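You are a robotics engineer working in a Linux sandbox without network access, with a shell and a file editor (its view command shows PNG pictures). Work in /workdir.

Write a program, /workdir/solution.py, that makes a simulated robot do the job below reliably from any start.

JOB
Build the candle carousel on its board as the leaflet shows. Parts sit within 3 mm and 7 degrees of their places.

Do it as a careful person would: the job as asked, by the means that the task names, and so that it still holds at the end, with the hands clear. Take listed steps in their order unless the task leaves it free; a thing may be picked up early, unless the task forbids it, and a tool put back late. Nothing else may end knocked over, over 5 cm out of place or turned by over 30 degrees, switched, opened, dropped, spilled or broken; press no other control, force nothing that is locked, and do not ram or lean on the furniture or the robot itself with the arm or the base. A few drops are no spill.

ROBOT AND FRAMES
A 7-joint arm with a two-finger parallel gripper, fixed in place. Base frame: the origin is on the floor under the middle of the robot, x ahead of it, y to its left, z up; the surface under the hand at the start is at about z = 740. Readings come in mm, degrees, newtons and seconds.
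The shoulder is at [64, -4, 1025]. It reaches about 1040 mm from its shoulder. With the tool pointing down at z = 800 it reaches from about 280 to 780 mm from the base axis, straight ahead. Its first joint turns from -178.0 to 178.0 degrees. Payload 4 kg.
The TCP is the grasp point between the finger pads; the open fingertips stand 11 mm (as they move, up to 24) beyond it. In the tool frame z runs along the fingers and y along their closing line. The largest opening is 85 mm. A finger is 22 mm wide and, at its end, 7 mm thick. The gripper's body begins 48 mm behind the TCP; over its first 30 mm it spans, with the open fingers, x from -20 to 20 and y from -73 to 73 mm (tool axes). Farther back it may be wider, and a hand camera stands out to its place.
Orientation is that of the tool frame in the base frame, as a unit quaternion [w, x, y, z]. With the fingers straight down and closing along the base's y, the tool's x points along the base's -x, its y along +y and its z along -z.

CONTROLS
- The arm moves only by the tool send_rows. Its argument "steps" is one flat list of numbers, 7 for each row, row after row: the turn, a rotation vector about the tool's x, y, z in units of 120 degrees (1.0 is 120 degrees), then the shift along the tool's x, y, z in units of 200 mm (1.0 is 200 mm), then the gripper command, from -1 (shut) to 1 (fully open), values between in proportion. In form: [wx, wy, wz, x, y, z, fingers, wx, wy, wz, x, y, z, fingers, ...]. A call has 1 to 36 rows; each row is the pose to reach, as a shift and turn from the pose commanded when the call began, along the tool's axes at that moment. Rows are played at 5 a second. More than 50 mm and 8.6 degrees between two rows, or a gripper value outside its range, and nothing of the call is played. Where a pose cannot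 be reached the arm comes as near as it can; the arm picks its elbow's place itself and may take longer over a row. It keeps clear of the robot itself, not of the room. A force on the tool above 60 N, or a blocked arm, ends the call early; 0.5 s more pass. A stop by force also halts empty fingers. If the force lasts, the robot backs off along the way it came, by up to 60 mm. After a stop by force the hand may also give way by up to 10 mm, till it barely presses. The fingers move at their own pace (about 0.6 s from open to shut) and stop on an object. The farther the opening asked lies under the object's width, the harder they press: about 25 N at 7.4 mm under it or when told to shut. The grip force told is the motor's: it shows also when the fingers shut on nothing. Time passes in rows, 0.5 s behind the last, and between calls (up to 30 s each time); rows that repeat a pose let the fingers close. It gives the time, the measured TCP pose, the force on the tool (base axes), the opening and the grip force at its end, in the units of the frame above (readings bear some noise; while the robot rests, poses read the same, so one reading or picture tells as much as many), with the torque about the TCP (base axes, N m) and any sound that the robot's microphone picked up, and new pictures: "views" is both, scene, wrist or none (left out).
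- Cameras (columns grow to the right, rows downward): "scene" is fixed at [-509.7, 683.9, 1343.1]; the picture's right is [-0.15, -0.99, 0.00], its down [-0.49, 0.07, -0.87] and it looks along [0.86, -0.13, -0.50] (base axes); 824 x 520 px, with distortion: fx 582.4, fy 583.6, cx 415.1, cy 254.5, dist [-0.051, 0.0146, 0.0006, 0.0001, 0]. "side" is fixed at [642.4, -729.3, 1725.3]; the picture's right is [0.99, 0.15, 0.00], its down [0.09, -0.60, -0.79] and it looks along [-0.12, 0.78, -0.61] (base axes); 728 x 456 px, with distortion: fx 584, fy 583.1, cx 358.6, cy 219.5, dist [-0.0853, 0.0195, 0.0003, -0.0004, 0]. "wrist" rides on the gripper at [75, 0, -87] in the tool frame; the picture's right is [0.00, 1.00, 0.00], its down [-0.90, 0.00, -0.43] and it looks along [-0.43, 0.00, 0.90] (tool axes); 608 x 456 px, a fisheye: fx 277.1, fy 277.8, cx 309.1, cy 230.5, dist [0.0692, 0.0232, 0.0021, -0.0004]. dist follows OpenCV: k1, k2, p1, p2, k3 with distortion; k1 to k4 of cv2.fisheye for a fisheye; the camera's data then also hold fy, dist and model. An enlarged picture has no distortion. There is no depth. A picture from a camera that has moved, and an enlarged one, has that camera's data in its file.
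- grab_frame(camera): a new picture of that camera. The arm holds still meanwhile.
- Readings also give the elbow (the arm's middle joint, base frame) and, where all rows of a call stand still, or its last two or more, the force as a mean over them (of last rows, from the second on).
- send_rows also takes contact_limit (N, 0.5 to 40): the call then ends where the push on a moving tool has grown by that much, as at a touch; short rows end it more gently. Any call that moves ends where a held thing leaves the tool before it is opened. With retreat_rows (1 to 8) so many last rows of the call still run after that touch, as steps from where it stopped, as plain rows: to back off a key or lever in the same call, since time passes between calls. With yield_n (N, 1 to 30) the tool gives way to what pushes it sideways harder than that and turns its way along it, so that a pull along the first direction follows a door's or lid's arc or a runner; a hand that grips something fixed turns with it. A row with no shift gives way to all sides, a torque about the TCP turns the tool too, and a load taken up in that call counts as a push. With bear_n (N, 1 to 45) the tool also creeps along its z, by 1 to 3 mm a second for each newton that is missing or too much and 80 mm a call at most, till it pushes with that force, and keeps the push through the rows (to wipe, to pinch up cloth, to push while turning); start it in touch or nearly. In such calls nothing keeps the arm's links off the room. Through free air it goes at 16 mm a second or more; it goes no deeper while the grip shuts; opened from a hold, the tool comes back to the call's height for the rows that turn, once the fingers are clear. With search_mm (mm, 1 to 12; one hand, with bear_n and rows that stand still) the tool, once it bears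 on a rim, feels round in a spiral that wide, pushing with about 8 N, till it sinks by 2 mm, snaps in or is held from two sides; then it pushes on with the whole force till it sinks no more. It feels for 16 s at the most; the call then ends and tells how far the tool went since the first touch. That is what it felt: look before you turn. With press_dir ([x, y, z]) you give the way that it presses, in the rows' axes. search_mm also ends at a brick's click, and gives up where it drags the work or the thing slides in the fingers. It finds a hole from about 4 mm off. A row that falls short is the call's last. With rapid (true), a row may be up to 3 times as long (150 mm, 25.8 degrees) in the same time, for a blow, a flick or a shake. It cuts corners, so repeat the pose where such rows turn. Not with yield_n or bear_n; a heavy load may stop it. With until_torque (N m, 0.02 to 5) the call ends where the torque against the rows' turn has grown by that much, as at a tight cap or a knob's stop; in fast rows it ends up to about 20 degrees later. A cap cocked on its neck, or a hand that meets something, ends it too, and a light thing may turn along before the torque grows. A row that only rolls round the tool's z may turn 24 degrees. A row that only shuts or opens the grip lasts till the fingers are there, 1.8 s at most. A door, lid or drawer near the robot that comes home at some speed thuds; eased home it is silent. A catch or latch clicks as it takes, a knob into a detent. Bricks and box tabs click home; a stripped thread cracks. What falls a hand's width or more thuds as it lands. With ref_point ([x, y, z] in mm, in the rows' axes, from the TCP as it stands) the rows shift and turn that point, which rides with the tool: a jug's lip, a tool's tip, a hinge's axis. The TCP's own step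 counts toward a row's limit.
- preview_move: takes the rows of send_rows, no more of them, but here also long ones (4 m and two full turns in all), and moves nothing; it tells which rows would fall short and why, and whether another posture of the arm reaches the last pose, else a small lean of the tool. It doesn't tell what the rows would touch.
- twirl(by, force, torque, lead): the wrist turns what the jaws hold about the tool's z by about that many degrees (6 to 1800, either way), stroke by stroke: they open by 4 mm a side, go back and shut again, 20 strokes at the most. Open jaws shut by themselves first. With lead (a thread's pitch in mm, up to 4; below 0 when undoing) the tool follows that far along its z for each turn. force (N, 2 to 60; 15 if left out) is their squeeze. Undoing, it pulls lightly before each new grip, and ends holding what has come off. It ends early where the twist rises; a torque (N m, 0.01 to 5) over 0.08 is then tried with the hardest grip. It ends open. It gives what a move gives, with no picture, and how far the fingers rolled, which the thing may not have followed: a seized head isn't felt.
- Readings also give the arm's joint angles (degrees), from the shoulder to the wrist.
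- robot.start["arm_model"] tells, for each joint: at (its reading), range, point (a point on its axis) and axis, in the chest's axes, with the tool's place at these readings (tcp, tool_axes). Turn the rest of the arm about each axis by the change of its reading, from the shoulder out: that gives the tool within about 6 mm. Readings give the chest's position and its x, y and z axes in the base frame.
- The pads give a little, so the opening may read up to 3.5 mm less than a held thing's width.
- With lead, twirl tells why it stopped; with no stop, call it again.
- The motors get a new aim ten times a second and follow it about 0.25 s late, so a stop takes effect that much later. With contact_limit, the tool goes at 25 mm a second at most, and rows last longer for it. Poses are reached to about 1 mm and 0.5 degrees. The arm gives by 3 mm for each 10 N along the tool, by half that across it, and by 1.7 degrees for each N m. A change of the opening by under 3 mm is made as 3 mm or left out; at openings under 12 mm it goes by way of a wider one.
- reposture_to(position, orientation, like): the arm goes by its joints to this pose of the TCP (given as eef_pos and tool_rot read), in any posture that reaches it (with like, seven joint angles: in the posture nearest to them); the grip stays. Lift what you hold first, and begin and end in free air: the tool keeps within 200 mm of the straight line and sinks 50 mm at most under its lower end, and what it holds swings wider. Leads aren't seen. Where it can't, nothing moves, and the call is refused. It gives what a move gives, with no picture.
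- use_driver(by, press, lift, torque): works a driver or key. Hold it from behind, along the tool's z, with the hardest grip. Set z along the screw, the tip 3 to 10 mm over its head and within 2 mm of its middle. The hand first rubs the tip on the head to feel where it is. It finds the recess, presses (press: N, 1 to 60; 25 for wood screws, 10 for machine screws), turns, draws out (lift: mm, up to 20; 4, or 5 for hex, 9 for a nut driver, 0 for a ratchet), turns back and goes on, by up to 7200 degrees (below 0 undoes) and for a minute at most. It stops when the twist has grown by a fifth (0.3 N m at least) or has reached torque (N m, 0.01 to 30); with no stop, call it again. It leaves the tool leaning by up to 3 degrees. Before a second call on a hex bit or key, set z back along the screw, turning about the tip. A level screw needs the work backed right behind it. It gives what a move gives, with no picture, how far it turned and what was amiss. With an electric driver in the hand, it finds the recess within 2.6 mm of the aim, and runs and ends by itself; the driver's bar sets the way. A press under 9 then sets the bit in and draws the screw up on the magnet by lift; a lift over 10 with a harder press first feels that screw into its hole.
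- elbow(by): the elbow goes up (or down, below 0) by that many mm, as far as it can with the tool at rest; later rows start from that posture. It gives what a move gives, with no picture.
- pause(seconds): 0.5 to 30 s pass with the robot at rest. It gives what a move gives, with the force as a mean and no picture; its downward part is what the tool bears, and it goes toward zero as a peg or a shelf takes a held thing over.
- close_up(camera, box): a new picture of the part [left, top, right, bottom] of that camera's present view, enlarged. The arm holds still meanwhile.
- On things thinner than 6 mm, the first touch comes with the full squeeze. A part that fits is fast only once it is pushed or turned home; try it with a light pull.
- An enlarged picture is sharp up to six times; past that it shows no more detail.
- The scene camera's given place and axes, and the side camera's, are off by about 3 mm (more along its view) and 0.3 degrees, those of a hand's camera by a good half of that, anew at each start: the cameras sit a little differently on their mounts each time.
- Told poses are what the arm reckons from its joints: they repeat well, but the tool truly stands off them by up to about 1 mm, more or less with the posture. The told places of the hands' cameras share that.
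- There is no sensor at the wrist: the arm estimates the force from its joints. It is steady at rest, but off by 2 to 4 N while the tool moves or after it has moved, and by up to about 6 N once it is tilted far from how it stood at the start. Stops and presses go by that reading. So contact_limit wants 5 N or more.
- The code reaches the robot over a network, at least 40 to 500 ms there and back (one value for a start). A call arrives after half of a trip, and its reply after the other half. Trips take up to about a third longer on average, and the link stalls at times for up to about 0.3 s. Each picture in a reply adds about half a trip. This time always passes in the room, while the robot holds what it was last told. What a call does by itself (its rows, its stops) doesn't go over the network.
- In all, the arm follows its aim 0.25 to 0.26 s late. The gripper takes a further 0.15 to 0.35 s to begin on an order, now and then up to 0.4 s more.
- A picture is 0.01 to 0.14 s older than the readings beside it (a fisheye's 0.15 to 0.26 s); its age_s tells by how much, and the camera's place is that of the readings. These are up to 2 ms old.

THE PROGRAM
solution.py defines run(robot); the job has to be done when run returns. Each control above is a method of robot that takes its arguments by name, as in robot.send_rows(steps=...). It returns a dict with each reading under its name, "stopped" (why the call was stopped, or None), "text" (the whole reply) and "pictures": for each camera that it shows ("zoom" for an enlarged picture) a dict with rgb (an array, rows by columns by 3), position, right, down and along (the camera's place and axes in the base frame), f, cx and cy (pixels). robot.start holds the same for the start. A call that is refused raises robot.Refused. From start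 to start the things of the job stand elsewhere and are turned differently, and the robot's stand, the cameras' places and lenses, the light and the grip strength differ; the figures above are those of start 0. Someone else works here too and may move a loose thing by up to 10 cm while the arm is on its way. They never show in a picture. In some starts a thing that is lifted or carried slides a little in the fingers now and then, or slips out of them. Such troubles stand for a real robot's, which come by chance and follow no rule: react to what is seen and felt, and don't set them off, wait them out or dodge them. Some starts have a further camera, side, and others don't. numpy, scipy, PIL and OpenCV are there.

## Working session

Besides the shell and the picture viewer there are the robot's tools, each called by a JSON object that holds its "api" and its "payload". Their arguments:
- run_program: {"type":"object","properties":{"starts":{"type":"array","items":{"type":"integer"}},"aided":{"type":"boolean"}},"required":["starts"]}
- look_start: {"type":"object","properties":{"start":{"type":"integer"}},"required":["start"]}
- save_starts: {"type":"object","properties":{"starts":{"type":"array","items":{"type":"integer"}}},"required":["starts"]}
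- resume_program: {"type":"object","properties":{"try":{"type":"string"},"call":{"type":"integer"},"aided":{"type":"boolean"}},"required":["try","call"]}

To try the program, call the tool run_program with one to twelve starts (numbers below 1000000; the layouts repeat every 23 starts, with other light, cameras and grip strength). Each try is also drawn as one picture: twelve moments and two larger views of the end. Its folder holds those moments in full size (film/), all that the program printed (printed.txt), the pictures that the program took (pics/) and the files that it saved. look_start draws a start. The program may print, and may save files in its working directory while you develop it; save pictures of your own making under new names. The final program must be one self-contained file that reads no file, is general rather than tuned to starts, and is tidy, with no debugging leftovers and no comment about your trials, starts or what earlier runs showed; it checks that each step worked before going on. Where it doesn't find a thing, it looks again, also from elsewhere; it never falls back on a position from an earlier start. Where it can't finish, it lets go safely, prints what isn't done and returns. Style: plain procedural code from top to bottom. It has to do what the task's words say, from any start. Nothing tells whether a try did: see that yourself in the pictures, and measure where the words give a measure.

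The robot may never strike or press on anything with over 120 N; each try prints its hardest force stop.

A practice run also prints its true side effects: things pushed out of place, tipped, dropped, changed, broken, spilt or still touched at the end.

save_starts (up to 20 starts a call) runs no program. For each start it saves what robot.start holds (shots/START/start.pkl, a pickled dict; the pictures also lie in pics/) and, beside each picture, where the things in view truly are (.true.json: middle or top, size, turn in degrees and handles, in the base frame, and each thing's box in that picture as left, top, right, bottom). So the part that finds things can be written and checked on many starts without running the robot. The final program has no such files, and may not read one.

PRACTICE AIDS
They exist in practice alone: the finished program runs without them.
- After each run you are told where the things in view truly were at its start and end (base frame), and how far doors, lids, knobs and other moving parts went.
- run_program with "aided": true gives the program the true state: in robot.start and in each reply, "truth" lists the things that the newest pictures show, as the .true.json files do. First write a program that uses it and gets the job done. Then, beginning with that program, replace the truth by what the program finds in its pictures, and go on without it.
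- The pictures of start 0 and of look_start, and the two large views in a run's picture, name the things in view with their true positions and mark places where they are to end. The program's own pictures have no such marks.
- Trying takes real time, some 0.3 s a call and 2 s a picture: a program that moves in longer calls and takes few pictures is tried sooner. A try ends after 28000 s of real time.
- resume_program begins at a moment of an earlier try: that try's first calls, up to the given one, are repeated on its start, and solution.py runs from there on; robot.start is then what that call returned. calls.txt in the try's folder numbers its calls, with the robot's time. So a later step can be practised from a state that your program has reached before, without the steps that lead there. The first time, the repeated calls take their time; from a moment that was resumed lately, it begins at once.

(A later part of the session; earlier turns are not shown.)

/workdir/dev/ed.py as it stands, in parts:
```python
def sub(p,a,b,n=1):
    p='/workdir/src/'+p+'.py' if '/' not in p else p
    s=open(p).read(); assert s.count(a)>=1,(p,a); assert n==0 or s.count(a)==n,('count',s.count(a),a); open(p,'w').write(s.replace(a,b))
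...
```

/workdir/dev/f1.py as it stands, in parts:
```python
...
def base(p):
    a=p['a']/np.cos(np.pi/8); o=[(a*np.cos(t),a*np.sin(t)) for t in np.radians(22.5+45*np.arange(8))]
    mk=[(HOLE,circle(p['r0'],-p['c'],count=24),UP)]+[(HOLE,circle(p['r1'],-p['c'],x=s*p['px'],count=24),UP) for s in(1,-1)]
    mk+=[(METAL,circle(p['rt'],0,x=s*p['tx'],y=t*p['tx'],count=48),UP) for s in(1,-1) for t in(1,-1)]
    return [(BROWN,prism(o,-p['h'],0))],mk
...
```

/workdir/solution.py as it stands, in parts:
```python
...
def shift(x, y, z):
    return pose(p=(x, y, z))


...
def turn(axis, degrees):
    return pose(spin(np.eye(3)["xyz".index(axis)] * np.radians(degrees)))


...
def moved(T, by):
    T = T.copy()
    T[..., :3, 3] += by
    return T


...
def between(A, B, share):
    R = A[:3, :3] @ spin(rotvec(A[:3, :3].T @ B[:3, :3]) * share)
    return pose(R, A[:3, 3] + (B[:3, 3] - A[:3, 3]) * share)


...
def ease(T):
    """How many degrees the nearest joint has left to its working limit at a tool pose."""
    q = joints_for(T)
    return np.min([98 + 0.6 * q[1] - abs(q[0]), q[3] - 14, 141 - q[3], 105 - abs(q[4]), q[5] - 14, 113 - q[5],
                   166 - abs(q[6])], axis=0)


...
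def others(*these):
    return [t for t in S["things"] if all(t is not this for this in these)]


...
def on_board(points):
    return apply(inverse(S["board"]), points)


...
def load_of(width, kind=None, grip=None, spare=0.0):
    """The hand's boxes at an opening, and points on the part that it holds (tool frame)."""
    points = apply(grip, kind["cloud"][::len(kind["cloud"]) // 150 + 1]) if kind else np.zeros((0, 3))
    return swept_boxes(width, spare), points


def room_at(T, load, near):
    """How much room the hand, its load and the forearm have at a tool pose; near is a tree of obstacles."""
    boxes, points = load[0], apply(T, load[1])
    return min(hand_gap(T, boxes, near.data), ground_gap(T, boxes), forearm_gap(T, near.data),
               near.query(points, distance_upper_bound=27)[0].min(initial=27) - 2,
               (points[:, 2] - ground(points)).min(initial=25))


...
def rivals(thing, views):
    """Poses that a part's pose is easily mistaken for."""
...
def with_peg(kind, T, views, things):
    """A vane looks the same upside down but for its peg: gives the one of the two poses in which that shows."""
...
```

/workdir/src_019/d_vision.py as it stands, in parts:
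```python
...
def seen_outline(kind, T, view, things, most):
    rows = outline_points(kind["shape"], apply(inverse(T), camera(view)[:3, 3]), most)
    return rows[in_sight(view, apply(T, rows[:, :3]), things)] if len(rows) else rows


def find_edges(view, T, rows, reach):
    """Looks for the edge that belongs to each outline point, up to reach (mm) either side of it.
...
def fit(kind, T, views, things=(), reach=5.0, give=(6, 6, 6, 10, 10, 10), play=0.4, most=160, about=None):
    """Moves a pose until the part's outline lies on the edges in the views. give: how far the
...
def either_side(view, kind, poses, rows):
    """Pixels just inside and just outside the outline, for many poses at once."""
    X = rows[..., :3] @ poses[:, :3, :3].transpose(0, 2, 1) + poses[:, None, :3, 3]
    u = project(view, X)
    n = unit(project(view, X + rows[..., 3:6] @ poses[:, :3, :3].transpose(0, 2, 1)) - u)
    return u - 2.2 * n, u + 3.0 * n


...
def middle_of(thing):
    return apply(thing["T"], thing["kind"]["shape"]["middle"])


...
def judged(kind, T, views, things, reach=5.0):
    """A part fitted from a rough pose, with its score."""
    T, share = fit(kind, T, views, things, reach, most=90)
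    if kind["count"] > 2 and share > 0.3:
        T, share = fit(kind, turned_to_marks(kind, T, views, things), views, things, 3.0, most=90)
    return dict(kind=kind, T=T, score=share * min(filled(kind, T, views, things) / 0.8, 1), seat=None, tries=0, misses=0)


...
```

```bash
cd /workdir && n=$(grep -n "^def review\|^def measure_lean\|^def straighten\|^def run" solution.py); echo "$n"; sed -n '2040,2273p' solution.py
```

```text
2063:def measure_lean(seat):
2074:def straighten(seat):
2194:def review():
2261:def run(robot):
    thing["T"] = alike(kind, goal_of(seat), drawn_at(seat))
    points = np.vstack([cloud_of(t) for t in [thing] + [carrier(seat)] * (kind["name"] in ("tree", "vane"))])
    if not check_seat(seat, [close_view(points, 16)]):
        S["unsure"] = True
        raise Trouble(f"the {kind['name']} does not sit right")
    S["unsure"] |= all(s["thing"] for s in S["seats"])


def off_true(seat):
    """By what turn about its axis and by what shift the turntable or the hub would come to the leaflet's pose."""
    thing = seat["thing"]
    wanted = dict(thing, T=alike(seat["kind"], drawn_at(seat), thing["T"]))
    return wrap(heading(wanted["T"][:3, 0]) - heading(thing["T"][:3, 0])), (middle_of(wanted) - middle_of(thing)) * [1, 1, 0]


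def crooked():
    """The seats of the turntable and, once all vanes balance it, the hub, where these need setting straight."""
    done = all(s["thing"] for s in S["seats"])
    return [s for s in S["seats"] if s["thing"] and s["kind"]["count"] > 2 and s["trims"] < 7
            and (done or s["kind"]["name"] == "turntable")
            and (abs(off_true(s)[0]) > {"hub": 2.0}.get(s["kind"]["name"], 3.5) or np.linalg.norm(off_true(s)[1]) > 2.4)]


def measure_lean(seat):
    """Measures the hub against the base in one view from straight above, where a lean shows best. Gives the view."""
    hub = seat["thing"]
    stand_at(hub, moved(hub["T"], (drawn_at(seat) - hub["T"])[2, 3] * UP))
    travel(viewpoint(cloud_of(hub), 230, lean=-25.0))
    view = close_view(cloud_of(S["base"]))
    for thing in (S["base"], hub):
        measure_built(thing, [view])
    return view


def straighten(seat):
    """Turns and shifts the turntable or the hub to the leaflet's pose, holding it or a part that stands in it."""
    thing, views = seat["thing"], []
    if seat["kind"]["name"] == "hub":
        views.append(measure_lean(seat))
    else:
        for _ in range(2):
            travel(viewpoint(cloud_of(thing), 220, [camera(v)[:3, 3] for v in views], thing, 25.0))
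            views.append(close_view(cloud_of(thing), 30))
        measure_built(thing, views)
    if not any(s is seat for s in crooked()):
        return
    (degrees, by), centre = off_true(seat), thing["T"][:3, 3]
    upright = pose(turn("z", degrees)[:3, :3] @ swing(thing["T"][:3, 2], UP))
    steps = [shift(*(centre + share * by)) @ between(np.eye(4), upright, min(share, 1)) @ shift(*-centre)
             for share in (*np.linspace(0, 1, 9), 1.25, 1)]
    near = obstacles(others(thing, *riders_of(thing)), centre)
    for handle in [thing] + riders_of(thing):
        plan = plan_move(handle, [(handle["T"], 0.0)], others(handle))
        if plan and all(ease(D @ plan["tool"]) > 0 and room_at(D @ plan["tool"], load_of(plan["width"], spare=plan["spare"]), near) > 2
                        for D in steps):
            grasp(handle, plan, views)
            play(paced([D @ S["aim"] for D in steps], 2.0, 3.0) + [steps[-1] @ S["aim"]] * 2, contact_limit=15)
            let_go(plan["width"] + plan["spare"])
            stand_at(thing, steps[-1] @ thing["T"])
            S["unsure"] = True
            return
    seat["trims"] += 3
    raise Trouble(f"no grip to set the {thing['kind']['name']} straight")


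def free_seats(kind):
    return [seat for seat in S["seats"] if seat["kind"] is kind and not seat["thing"]]


def goals_for(kind):
    """The goals (pose, cost) of the free seats for a kind of part; the first comes cheapest."""
    return [(goal_of(seat), 2.0 * (k > 0)) for k, seat in enumerate(free_seats(kind))]


def shift_part(thing, views):
    """Lays a part down elsewhere, where it is out of the way and can be taken for its seat."""
    for targets in ways_on(thing) if can_take(thing, others(thing)) else []:
        plan = plan_move(thing, targets, others(thing))
        if plan:
            pick(thing, plan, views)
            if not lay_down(targets):
                raise Trouble(f"no room to lay the {thing['kind']['name']} down")
            return True
    return False


def make_room(thing):
    """Clears away a neighbour of a part that the hand can't get at, or else draws the part itself aside."""
    near = sorted((cKDTree(cloud_of(t)).query(middle_of(thing))[0], k, t) for k, t in enumerate(loose()) if t is not thing)
    near = [t for distance, _, t in near if distance < 130] * (not can_take(thing, others(thing)))
    near = [t for t in near if can_take(thing, others(thing, t))] or near * can_take(thing, others(thing, *near))
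    if not any(shift_part(t, inspect(t)) for t in near):
        drag(thing)


def work_on(seat):
    """One step toward filling a seat: finding a part, clearing the way, turning the part or setting it in.
    Parts near the base come first, since the carousel grows over them; awkward ones are put off.
    After many goes in vain it looks over the whole work place afresh."""
    kind = seat["kind"]
    if not loose(kind) or seat["goes"] == 10:
        seat["goes"] += 4 * (not loose(kind))
        survey()
        return
    thing = min(loose(kind), key=lambda t: (t["tries"] // 4, bool(in_the_way(kind, t["T"], t)), t["score"] < 0.55,
                                            not t["tries"], kind["name"] == "tree" and t["T"][2, 2] > 0.7,
                                            np.linalg.norm(on_board(middle_of(t))[:2])))
    thing["tries"] += 1
    cover = in_the_way(kind, thing["T"], thing) + in_the_way(kind, goal_of(seat), thing)
    if cover and shift_part(cover[0], inspect(cover[0])):
        return
    views = inspect(thing)
    for home in free_seats(kind):
        if stands_in(home, thing["T"], HOME):
            home["thing"], S["unsure"] = thing, True
            thing.update(seat=home, T=alike(kind, thing["T"], drawn_at(home)))
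            return
    if thing["misses"] > 1 and thing["T"][2, 2] < 0.97:
        drag(thing)
        return
    goals = [(T, cost + 30.0 * bool(cost and in_the_way(kind, T, thing))) for T, cost in goals_for(kind)]
    plan = plan_move(thing, goals, others(thing), kind["sink"] + 15.0)
    if plan:
        pick(thing, plan, views)
        insert(free_seats(kind)[plan["target"]])
    elif not shift_part(thing, views):
        if any(t["tries"] < 4 for t in loose(kind) if t is not thing):
            thing["tries"] += 4
        else:
            make_room(thing)


def recover():
    """After trouble: notes a lost part, or lays down the one that is still held."""
    thing = S["held"]
    thing["T"] = S["tool"] @ S["grip"]
    if hand_empty():
        S["held"], S["unsure"] = None, True
        lose(thing)
        set_fingers(40)
        return
    places = free_places(thing) + [(S["came from"], 2.0)]
    places += [(T, cost + 8.0) for T, cost in free_places(thing, [pose(thing["T"][:3, :3])])]
    if not any(lay_down([(moved(T, height * UP), cost) for T, cost in places]) for height in (0, 5, 12)):
        raise Trouble(f"no place to lay the {thing['kind']['name']} down")


def give_up_hold():
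    """Lowers what is held till it rests on something, and lets go."""
    move(moved(S["aim"], (TABLE_TOP + S["board"][2, 3] - S["tool"][2, 3]) * UP), 4, contact_limit=6)
    let_go(S["hold"] + 8)
    S["unsure"] = True


def review():
    """Looks at all that is built from three sides and frees the seats whose parts are not in."""
    S["reviews"] += 1
    S["unsure"] = S["reviews"] < 3
    built = [seat for seat in S["seats"] if seat["thing"]]
    points, views = np.vstack([cloud_of(S["base"])] + [cloud_of(seat["thing"]) for seat in built]), []
    for _ in range(3 * bool(built)):
        travel(viewpoint(points, 200 + 0.7 * np.ptp(points[:, 2]), [camera(v)[:3, 3] for v in views], lean=45.0))
        views.append(close_view(points))
    for thing in [S["base"]] * bool(built) + [seat["thing"] for seat in built if seat["kind"]["count"] > 2]:
        measure_built(thing, views)
    for seat in reversed(built):
        check_seat(seat, views)
    if all(seat["thing"] for seat in S["seats"]):
        measure_lean(S["seats"][-1]["on"])
    S["unsure"], S["reviews"] = False, 0


def build():
    """Fills the seats in their order. Stops at a seat that takes too many goes."""
    failures = 0
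    for _ in range(400):
        seat = next((s for s in S["seats"] if not s["thing"]), None)
        try:
            if S["held"]:
                recover() if failures < 3 or hand_empty() else give_up_hold()
            elif S["lost"]:
                kind, point = S["lost"].pop()
                if lacking(kind):
                    search_near(kind, point)
            elif S["unsure"]:
                review()
            elif crooked():
                seat = crooked()[0]
                seat["trims"] += 1
                straighten(seat)
            elif seat is None or seat["goes"] >= 24:
                return
            else:
                seat["goes"] += 1
                work_on(seat)
        except (Trouble, S["robot"].Refused, ValueError) as trouble:
            print(f"At {S['reading']['time']:.0f} s: {trouble}.")
        failures = failures + 1 if S["held"] else 0


def prepare(robot):
    S.clear()
    S.update(robot=robot, mount=np.eye(4), grey=np.float32([180] * 3), width=85.0, held=None, table=740.0,
             offset=np.zeros(3), room=np.zeros((0, 3)), lost=[], struck=[], blocked=[], shunned=[], surveys=0, reviews=0, unsure=False)
    take_reading(robot.start)
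    S["aim"], S["lens"] = S["tool"], wide_view(robot.start)
    S["eye"] = inverse(S["tool"]) @ S["lens"]["told"]
    corners = np.array([(x * BOARD[0], y * BOARD[1], BOARD_TOP) for x, y in ((1, 1), (-1, 1), (-1, -1), (1, -1))])
    S["rim"] = np.vstack([line_points(a, b, 4.0) for a, b in zip(corners, np.roll(corners, 1, axis=0))])
    learn_arm()
    describe_kit()
    S["seats"] = list_seats()


def withdraw():
    """Leaves the hand empty and well above the work."""
    if S["held"]:
        give_up_hold()
    travel(viewpoint(S["board"][None, :3, 3], 450, least=S["board"][2, 3] + 300))


def run(robot):
    prepare(robot)
    try:
        find_base()
        survey()
        if any(lacking(seat["kind"]) for seat in S["seats"]):
            survey()
        build()
        withdraw()
    except (Trouble, robot.Refused) as trouble:
        print(f"Stopped: {trouble}.")
    missing = [seat["kind"]["name"] for seat in S["seats"] if not seat["thing"]]
    print("Not done: " + ", ".join(missing) if missing else "The carousel is built.")
```

```bash
cd /workdir && grep -n "either_side" src/*.py; for f in either_side sight_base inspect; do awk "/^def $f\\(/{p=1;print;next} /^def /{p=0} p" src/*.py; done; awk 'length>125{print FILENAME": "FNR": "$0}' src/*.py | grep -v DBG
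```

```text
src/d_vision.py:258:def either_side(view, kind, poses, rows):
src/d_vision.py:317:                           for p in either_side(view, kind, poses, rows))
src/d_vision.py:348:            inside, outside = (read_map(view, kind["paint"], p) for p in either_side(view, kind, poses, rows))
def either_side(view, kind, poses, rows):
    """Pixels just inside and just outside the outline, for many poses at once."""
    X = rows[..., :3] @ poses[:, :3, :3].transpose(0, 2, 1) + poses[:, None, :3, 3]
    u = project(view, X)
    n = unit(project(view, X + rows[..., 3:6] @ poses[:, :3, :3].transpose(0, 2, 1)) - u)
    return u - 2.2 * n, u + 3.0 * n


def sight_base(view):
    """A rough pose of the base, from a view with the hand above the table."""
    level = S["table"] - TABLE_TOP + BOARD_TOP
    found = detect(S["kinds"]["base"], [view], [], [(around(S["tool"][:3, 3], 420), level)], lambda points: level - 30)
    return found[0]["T"] if found and found[0]["score"] > 0.6 else None


def inspect(thing):
    """Measures a loose part from two sides. Gives the close views; raises where it is not there."""
    kind, points = thing["kind"], cloud_of(thing)
    close, wide = [], []
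    for count in range(3):
        eyes = [camera(v)[:3, 3] for v in close]
        travel(viewpoint(points, 160 + kind["shape"]["radius"], eyes, thing, 17.0), views="wrist")
        wide.append(wide_view(S["reading"]))
        close.append(close_view(points, 22))
        if count == 0:
            continue
        best = judged(kind, thing["T"], close, others(thing), 8.0)
        for T in rivals(best if best["score"] > 0.3 else thing, close) if best["score"] < 0.85 else []:
            best = max(best, judged(kind, T, close, others(thing), 8.0), key=lambda t: t["score"])
        best["T"], share = fit(kind, best["T"], close, others(thing), 2.0)
        if kind["name"] == "vane":
            best["T"], share = fit(kind, with_peg(kind, best["T"], close, others(thing)), close, others(thing), 1.5)
        log("inspect", kind["name"], on_board(middle_of(best)), "tilt", angle(best["T"][:3, 2], UP), "score", best["score"], share, "moved", gap(kind, thing["T"], best["T"]))  # DBG
        keep("inspect", close, others(thing) + [best])  # DBG
        if best["score"] > 0.72 or best["score"] < 0.3:
            break
    if best["score"] > 0.55:
        thing.update(T=best["T"], score=best["score"])
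        for twin in loose(kind):
            if twin is not thing and doubles(twin, thing, close):
                log("TWIN", kind["name"])  # DBG
                lose(twin)
        known, S["held"] = S["held"], thing
        keep_track(wide)
        S["held"] = known
        return close
    lose(thing)
    S["struck"].append(thing)
    keep_track(wide)
    add_found(kind, wide, around(middle_of(thing), 160), True)
    keep("lost", wide, S["things"])  # DBG
    raise Trouble(f"the {kind['name']} is not where it was seen")


src/d_vision.py: 413:         if (not near or len(tried) > 55 + 15 * len(areas) + len(guesses) or len(crowd) > 3 or any(t["score"] > 0.9 for t in crowd)
src/d_vision.py: 439:             X, N, offset, trust, size = find_edges(view, moved(T, drift[k]), seen_outline(base["kind"], T, view, (), 400), reach)
src/f_plan.py: 336:         return (on_board(points + way)[:, 1].min() > -195, outward > min(np.hypot(*on_board(middle_of(thing))[:2]) + 12, 190),
src/g_look.py: 104:             "vane": [B @ shift(-125.7 - 46 * k, 35, -1.5) @ turn("z", 90) @ turn("y", 2) for k in range(6)]}.get(kind["name"], [])
src/h_act.py: 146:         found = max((judged(kind, A, close, others(thing), 10.0) for A in [T] + rivals(thing, close)), key=lambda t: t["score"])
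src/h_act.py: 295:     asides = [T for T in asides if ease(T) > 0 and all(room_at(between(hover, T, s), load, near) > least for s in (0.4, 0.7, 1))]
src/h_act.py: 415:         if plan and all(ease(D @ plan["tool"]) > 0 and room_at(D @ plan["tool"], load_of(plan["width"], spare=plan["spare"]), near) > 2
src/h_act.py: 571:              offset=np.zeros(3), room=np.zeros((0, 3)), lost=[], struck=[], blocked=[], shunned=[], surveys=0, reviews=0, unsure=False)
```

```bash
cd /workdir && sed -n '411,415p;437,441p' src/d_vision.py; sed -n '334,338p' src/f_plan.py; sed -n '100,105p' src/g_look.py; sed -n '144,147p;293,296p;414,417p' src/h_act.py; cat dev/ed.py; cat build.py
```

```text
        near = best_views(views, middle)
        crowd = [t for t in found if np.linalg.norm(middle_of(t) - middle) < 25]
        if (not near or len(tried) > 55 + 15 * len(areas) + len(guesses) or len(crowd) > 3 or any(t["score"] > 0.9 for t in crowd)
                or any(gap(kind, T, other) < 9 for other in tried)):
            continue
        T, terms = base["T"], []
        for k, view in enumerate(views):
            X, N, offset, trust, size = find_edges(view, moved(T, drift[k]), seen_outline(base["kind"], T, view, (), 400), reach)
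            sideways = N @ camera(view)[:3, :3]
            J = np.zeros((len(X), len(stiffness)))
        clear = all(near.query(points + share * way)[0].min() > least for share in (0.3, 0.6, 1))
        outward = np.hypot(*on_board(middle_of(thing) + way)[:2])
        return (on_board(points + way)[:, 1].min() > -195, outward > min(np.hypot(*on_board(middle_of(thing))[:2]) + 12, 190),
                clear, np.minimum(beside.query((points + way)[:, :2])[0], 40).mean())
    ways = sorted((28 * turn("z", a)[:3, 0] for a in range(0, 360, 15)), key=promise, reverse=True)
def in_racks(kind):
    """Poses at which a part may stand in its rack."""
    B = S["board"]
    return {"post": [B @ shift(x, 116, -9) for x in (170, 235, 300)],
            "vane": [B @ shift(-125.7 - 46 * k, 35, -1.5) @ turn("z", 90) @ turn("y", 2) for k in range(6)]}.get(kind["name"], [])

        T, word = seen_seated(seat, close)
    if word == "unclear":
        found = max((judged(kind, A, close, others(thing), 10.0) for A in [T] + rivals(thing, close)), key=lambda t: t["score"])
        if found["score"] > 0.7 and gap(kind, found["T"], thing["T"]) > 8:
        return hover
    asides = [moved(hover, 42 * turn("z", a)[:3, 0] + 8 * UP) for a in range(0, 360, 30)]
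    asides = [T for T in asides if ease(T) > 0 and all(room_at(between(hover, T, s), load, near) > least for s in (0.4, 0.7, 1))]
    log("   lookout", shown(hover), [round(shown(T), 2) for T in asides])  # DBG
        plan = plan_move(handle, [(handle["T"], 0.0)], others(handle))
        if plan and all(ease(D @ plan["tool"]) > 0 and room_at(D @ plan["tool"], load_of(plan["width"], spare=plan["spare"]), near) > 2
                        for D in steps):
            grasp(handle, plan, views)
def sub(p,a,b,n=1):
    p='/workdir/src/'+p+'.py' if '/' not in p else p
    s=open(p).read(); assert s.count(a)>=1,(p,a); assert n==0 or s.count(a)==n,('count',s.count(a),a); open(p,'w').write(s.replace(a,b))
def redo(p,name,text):
    import re
    p='/workdir/src/'+p+'.py'; s=open(p).read()
    m=re.search(r'^def '+name+r'\(.*?(?=^\S|\Z)',s,re.S|re.M); m=re.search(r'^def '+name+r'\(.*?(?=\n\n\n|\n\Z)',s,re.S|re.M); assert m,name
    open(p,'w').write(s[:m.start()]+text.strip('\n')+s[m.end():])
import glob,sys
src=''.join(open(f).read() for f in sorted(glob.glob('/workdir/src/*.py')))
if 'final' in sys.argv: src=''.join(l for l in src.splitlines(True) if not l.rstrip().endswith('# DBG'))
else: src+='\n\n'+open('/workdir/dev/dbg.py').read()
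if 'drop' in sys.argv: src+='\n\n'+open('/workdir/dev/drop.py').read()
open(sys.argv[2] if len(sys.argv)>2 else '/workdir/solution.py','w').write(src); compile(src,'s','exec'); print(len(src.splitlines()),'lines')
```

```bash
cd /workdir && python - <<'E'
exec(open('dev/ed.py').read())
sub('d_vision','either_side(view, kind, poses, rows)','either_side(view, poses, rows)',3)
sub('g_look','best["T"], share = fit(kind, best["T"], close, others(thing), 2.0)','best["T"] = fit(kind, best["T"], close, others(thing), 2.0)[0]')
sub('g_look','best["T"], share = fit(kind, with_peg(kind, best["T"], close, others(thing)), close, others(thing), 1.5)','best["T"] = fit(kind, with_peg(kind, best["T"], close, others(thing)), close, others(thing), 1.5)[0]')
sub('g_look','"score", best["score"], share, "moved"','"score", best["score"], "moved"')
sub('g_look','lambda points: level - 30)','lambda _: level - 30)')
sub('d_vision','''len(crowd) > 3 or any(t["score"] > 0.9 for t in crowd)
                or any(gap''','''len(crowd) > 3
                or any(t["score"] > 0.9 for t in crowd) or any(gap''')
sub('d_vision','''            X, N, offset, trust, size = find_edges(view, moved(T, drift[k]), seen_outline(base["kind"], T, view, (), 400), reach)
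''','''            rows = seen_outline(base["kind"], T, view, (), 400)
            X, N, offset, trust, size = find_edges(view, moved(T, drift[k]), rows, reach)
''')
sub('f_plan','''        return (on_board(points + way)[:, 1].min() > -195, outward > min(np.hypot(*on_board(middle_of(thing))[:2]) + 12, 190),
''','''        return (on_board(points + way)[:, 1].min() > -195,
                outward > min(np.hypot(*on_board(middle_of(thing))[:2]) + 12, 190),
''')
sub('g_look','''    return {"post": [B @ shift(x, 116, -9) for x in (170, 235, 300)],
            "vane": [B @ shift(-125.7 - 46 * k, 35, -1.5) @ turn("z", 90) @ turn("y", 2) for k in range(6)]}.get(kind["name"], [])
''','''    racks = {"post": [B @ shift(x, 116, -9) for x in (170, 235, 300)],
             "vane": [B @ shift(-125.7 - 46 * k, 35, -1.5) @ turn("z", 90) @ turn("y", 2) for k in range(6)]}
    return racks.get(kind["name"], [])
''')
sub('h_act','''        found = max((judged(kind, A, close, others(thing), 10.0) for A in [T] + rivals(thing, close)), key=lambda t: t["score"])
''','''        found = max((judged(kind, A, close, others(thing), 10.0) for A in [T] + rivals(thing, close)),
                    key=lambda t: t["score"])
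''')
sub('h_act','''    asides = [T for T in asides if ease(T) > 0 and all(room_at(between(hover, T, s), load, near) > least for s in (0.4, 0.7, 1))]
''','''    asides = [T for T in asides
              if ease(T) > 0 and all(room_at(between(hover, T, s), load, near) > least for s in (0.4, 0.7, 1))]
''')
sub('h_act','''        if plan and all(ease(D @ plan["tool"]) > 0 and room_at(D @ plan["tool"], load_of(plan["width"], spare=plan["spare"]), near) > 2
                        for D in steps):
''','''        if plan and all(ease(T) > 0 and room_at(T, load_of(plan["width"], spare=plan["spare"]), near) > 2
                        for T in (D @ plan["tool"] for D in steps)):
''')
sub('h_act','''shunned=[], surveys=0, reviews=0, unsure=False)''','''shunned=[],
             surveys=0, reviews=0, unsure=False)''')
E
awk '/^def calibrate\(/{p=1;print;next} /^def /{p=0} p' src/d_vision.py; python build.py final && python dev/unused.py solution.py; awk 'length>125' solution.py | wc -l; cp -r src src_020; cp solution.py final_020.py; cat dev/dbg.py
```

```text
def calibrate(base, views):
    """Fits the base's pose and the hand camera's true place on its mount together, from views of
    the base with the hand turned in different ways. Gives the share of the outline that fits."""
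    stiffness = 1 / np.r_[9, 9, 9, 0.05, 0.05, 3, 1.5, 1.5, 1.5, 0.2, 0.2, 0.2, np.full(3 * len(views), 0.35)] ** 2
    drift = np.zeros((len(views), 3))
    for reach in (7, 5, 4, 3, 2, 1.4, 1, 0.8, 0.8):
        T, terms = base["T"], []
        for k, view in enumerate(views):
            rows = seen_outline(base["kind"], T, view, (), 400)
            X, N, offset, trust, size = find_edges(view, moved(T, drift[k]), rows, reach)
            sideways = N @ camera(view)[:3, :3]
            J = np.zeros((len(X), len(stiffness)))
            J[:, :3], J[:, 3:6], J[:, 12 + 3 * k:15 + 3 * k] = N, np.radians(np.cross(X - T[:3, 3], N)), N
            J[:, 6:9], J[:, 9:12] = -sideways, -np.radians(np.cross(apply(inverse(camera(view)), X), sideways))
            terms.append((J, offset, trust, size))
        J, offset, trust, size = map(np.concatenate, zip(*terms))
        scale = np.maximum(0.35 * reach, np.hypot(size, 0.15))
        pull = -np.r_[0, 0, 0, np.degrees(rotvec(swing(UP, T[:3, 2])))[:2], 0, S["mount"][:3, 3],
                      np.degrees(rotvec(S["mount"][:3, :3])), drift.ravel()]
        x = solve_step(J, offset, 0.3 * trust / scale ** 2, scale, stiffness, pull)
        base["T"], drift = nudged(T, T[:3, 3], x), drift + x[12:].reshape(-1, 3)
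        S["mount"] = S["mount"] @ pose(spin(np.radians(x[9:12])), x[6:9])
    return np.mean(np.abs(offset - J @ x) < 0.5)
2279 lines
0
import time, pickle, os, traceback  # DBG
QUIET = ('time','eef_pos','tool_rot','wrist_force','mean force','moment','opening','grasp_force','joint angles','elbow','chest position','chest axes',"joints allow a turn about the tool's z of")  # DBG
np.set_printoptions(suppress=True, precision=2, linewidth=250)  # DBG
LOG = []  # DBG
def log(*a):  # DBG
    if not LOG: LOG.append(open('log.txt', 'w'))  # DBG
    print(*[round(float(x), 2) if isinstance(x, (float, np.floating)) else tuple(round(float(y), 2) for y in x) if isinstance(x, tuple) else x for x in a], file=LOG[0], flush=True)  # DBG
KEPT = [0]  # DBG
def keep(tag, views, things):  # DBG
    os.makedirs('keep', exist_ok=True); KEPT[0] += 1  # DBG
    vs = [dict({k: v[k] for k in ('told','tool','opening','f','centre','size','bend')}, jpg=cv2.imencode('.jpg', v['levels'][0], [1, 96, cv2.IMWRITE_JPEG_SAMPLING_FACTOR, cv2.IMWRITE_JPEG_SAMPLING_FACTOR_444])[1]) for v in views]  # DBG
    ts = [dict(name=t['kind']['name'], T=t['T'], score=t.get('score', 1), seated=t.get('seat') is not None) for t in things]  # DBG
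    pickle.dump(dict(tag=tag, views=vs, things=ts, mount=S['mount'], grey=S['grey'], base=S.get('board'), room=S['room'][::3], grip=S.get('grip'), arm=S['arm'], eye=S['eye'], aim=S['aim']), open(f'keep/{KEPT[0]:03d}_{tag}.pkl', 'wb'))  # DBG
    log('   kept', KEPT[0], tag)  # DBG
MOST_TROUBLES = 30  # DBG
```

```bash
cd /workdir; du -sh runs; df -h /workdir | tail -1
```

```text
16G	runs
/dev/vda        252G   18G   64G  22% /
```

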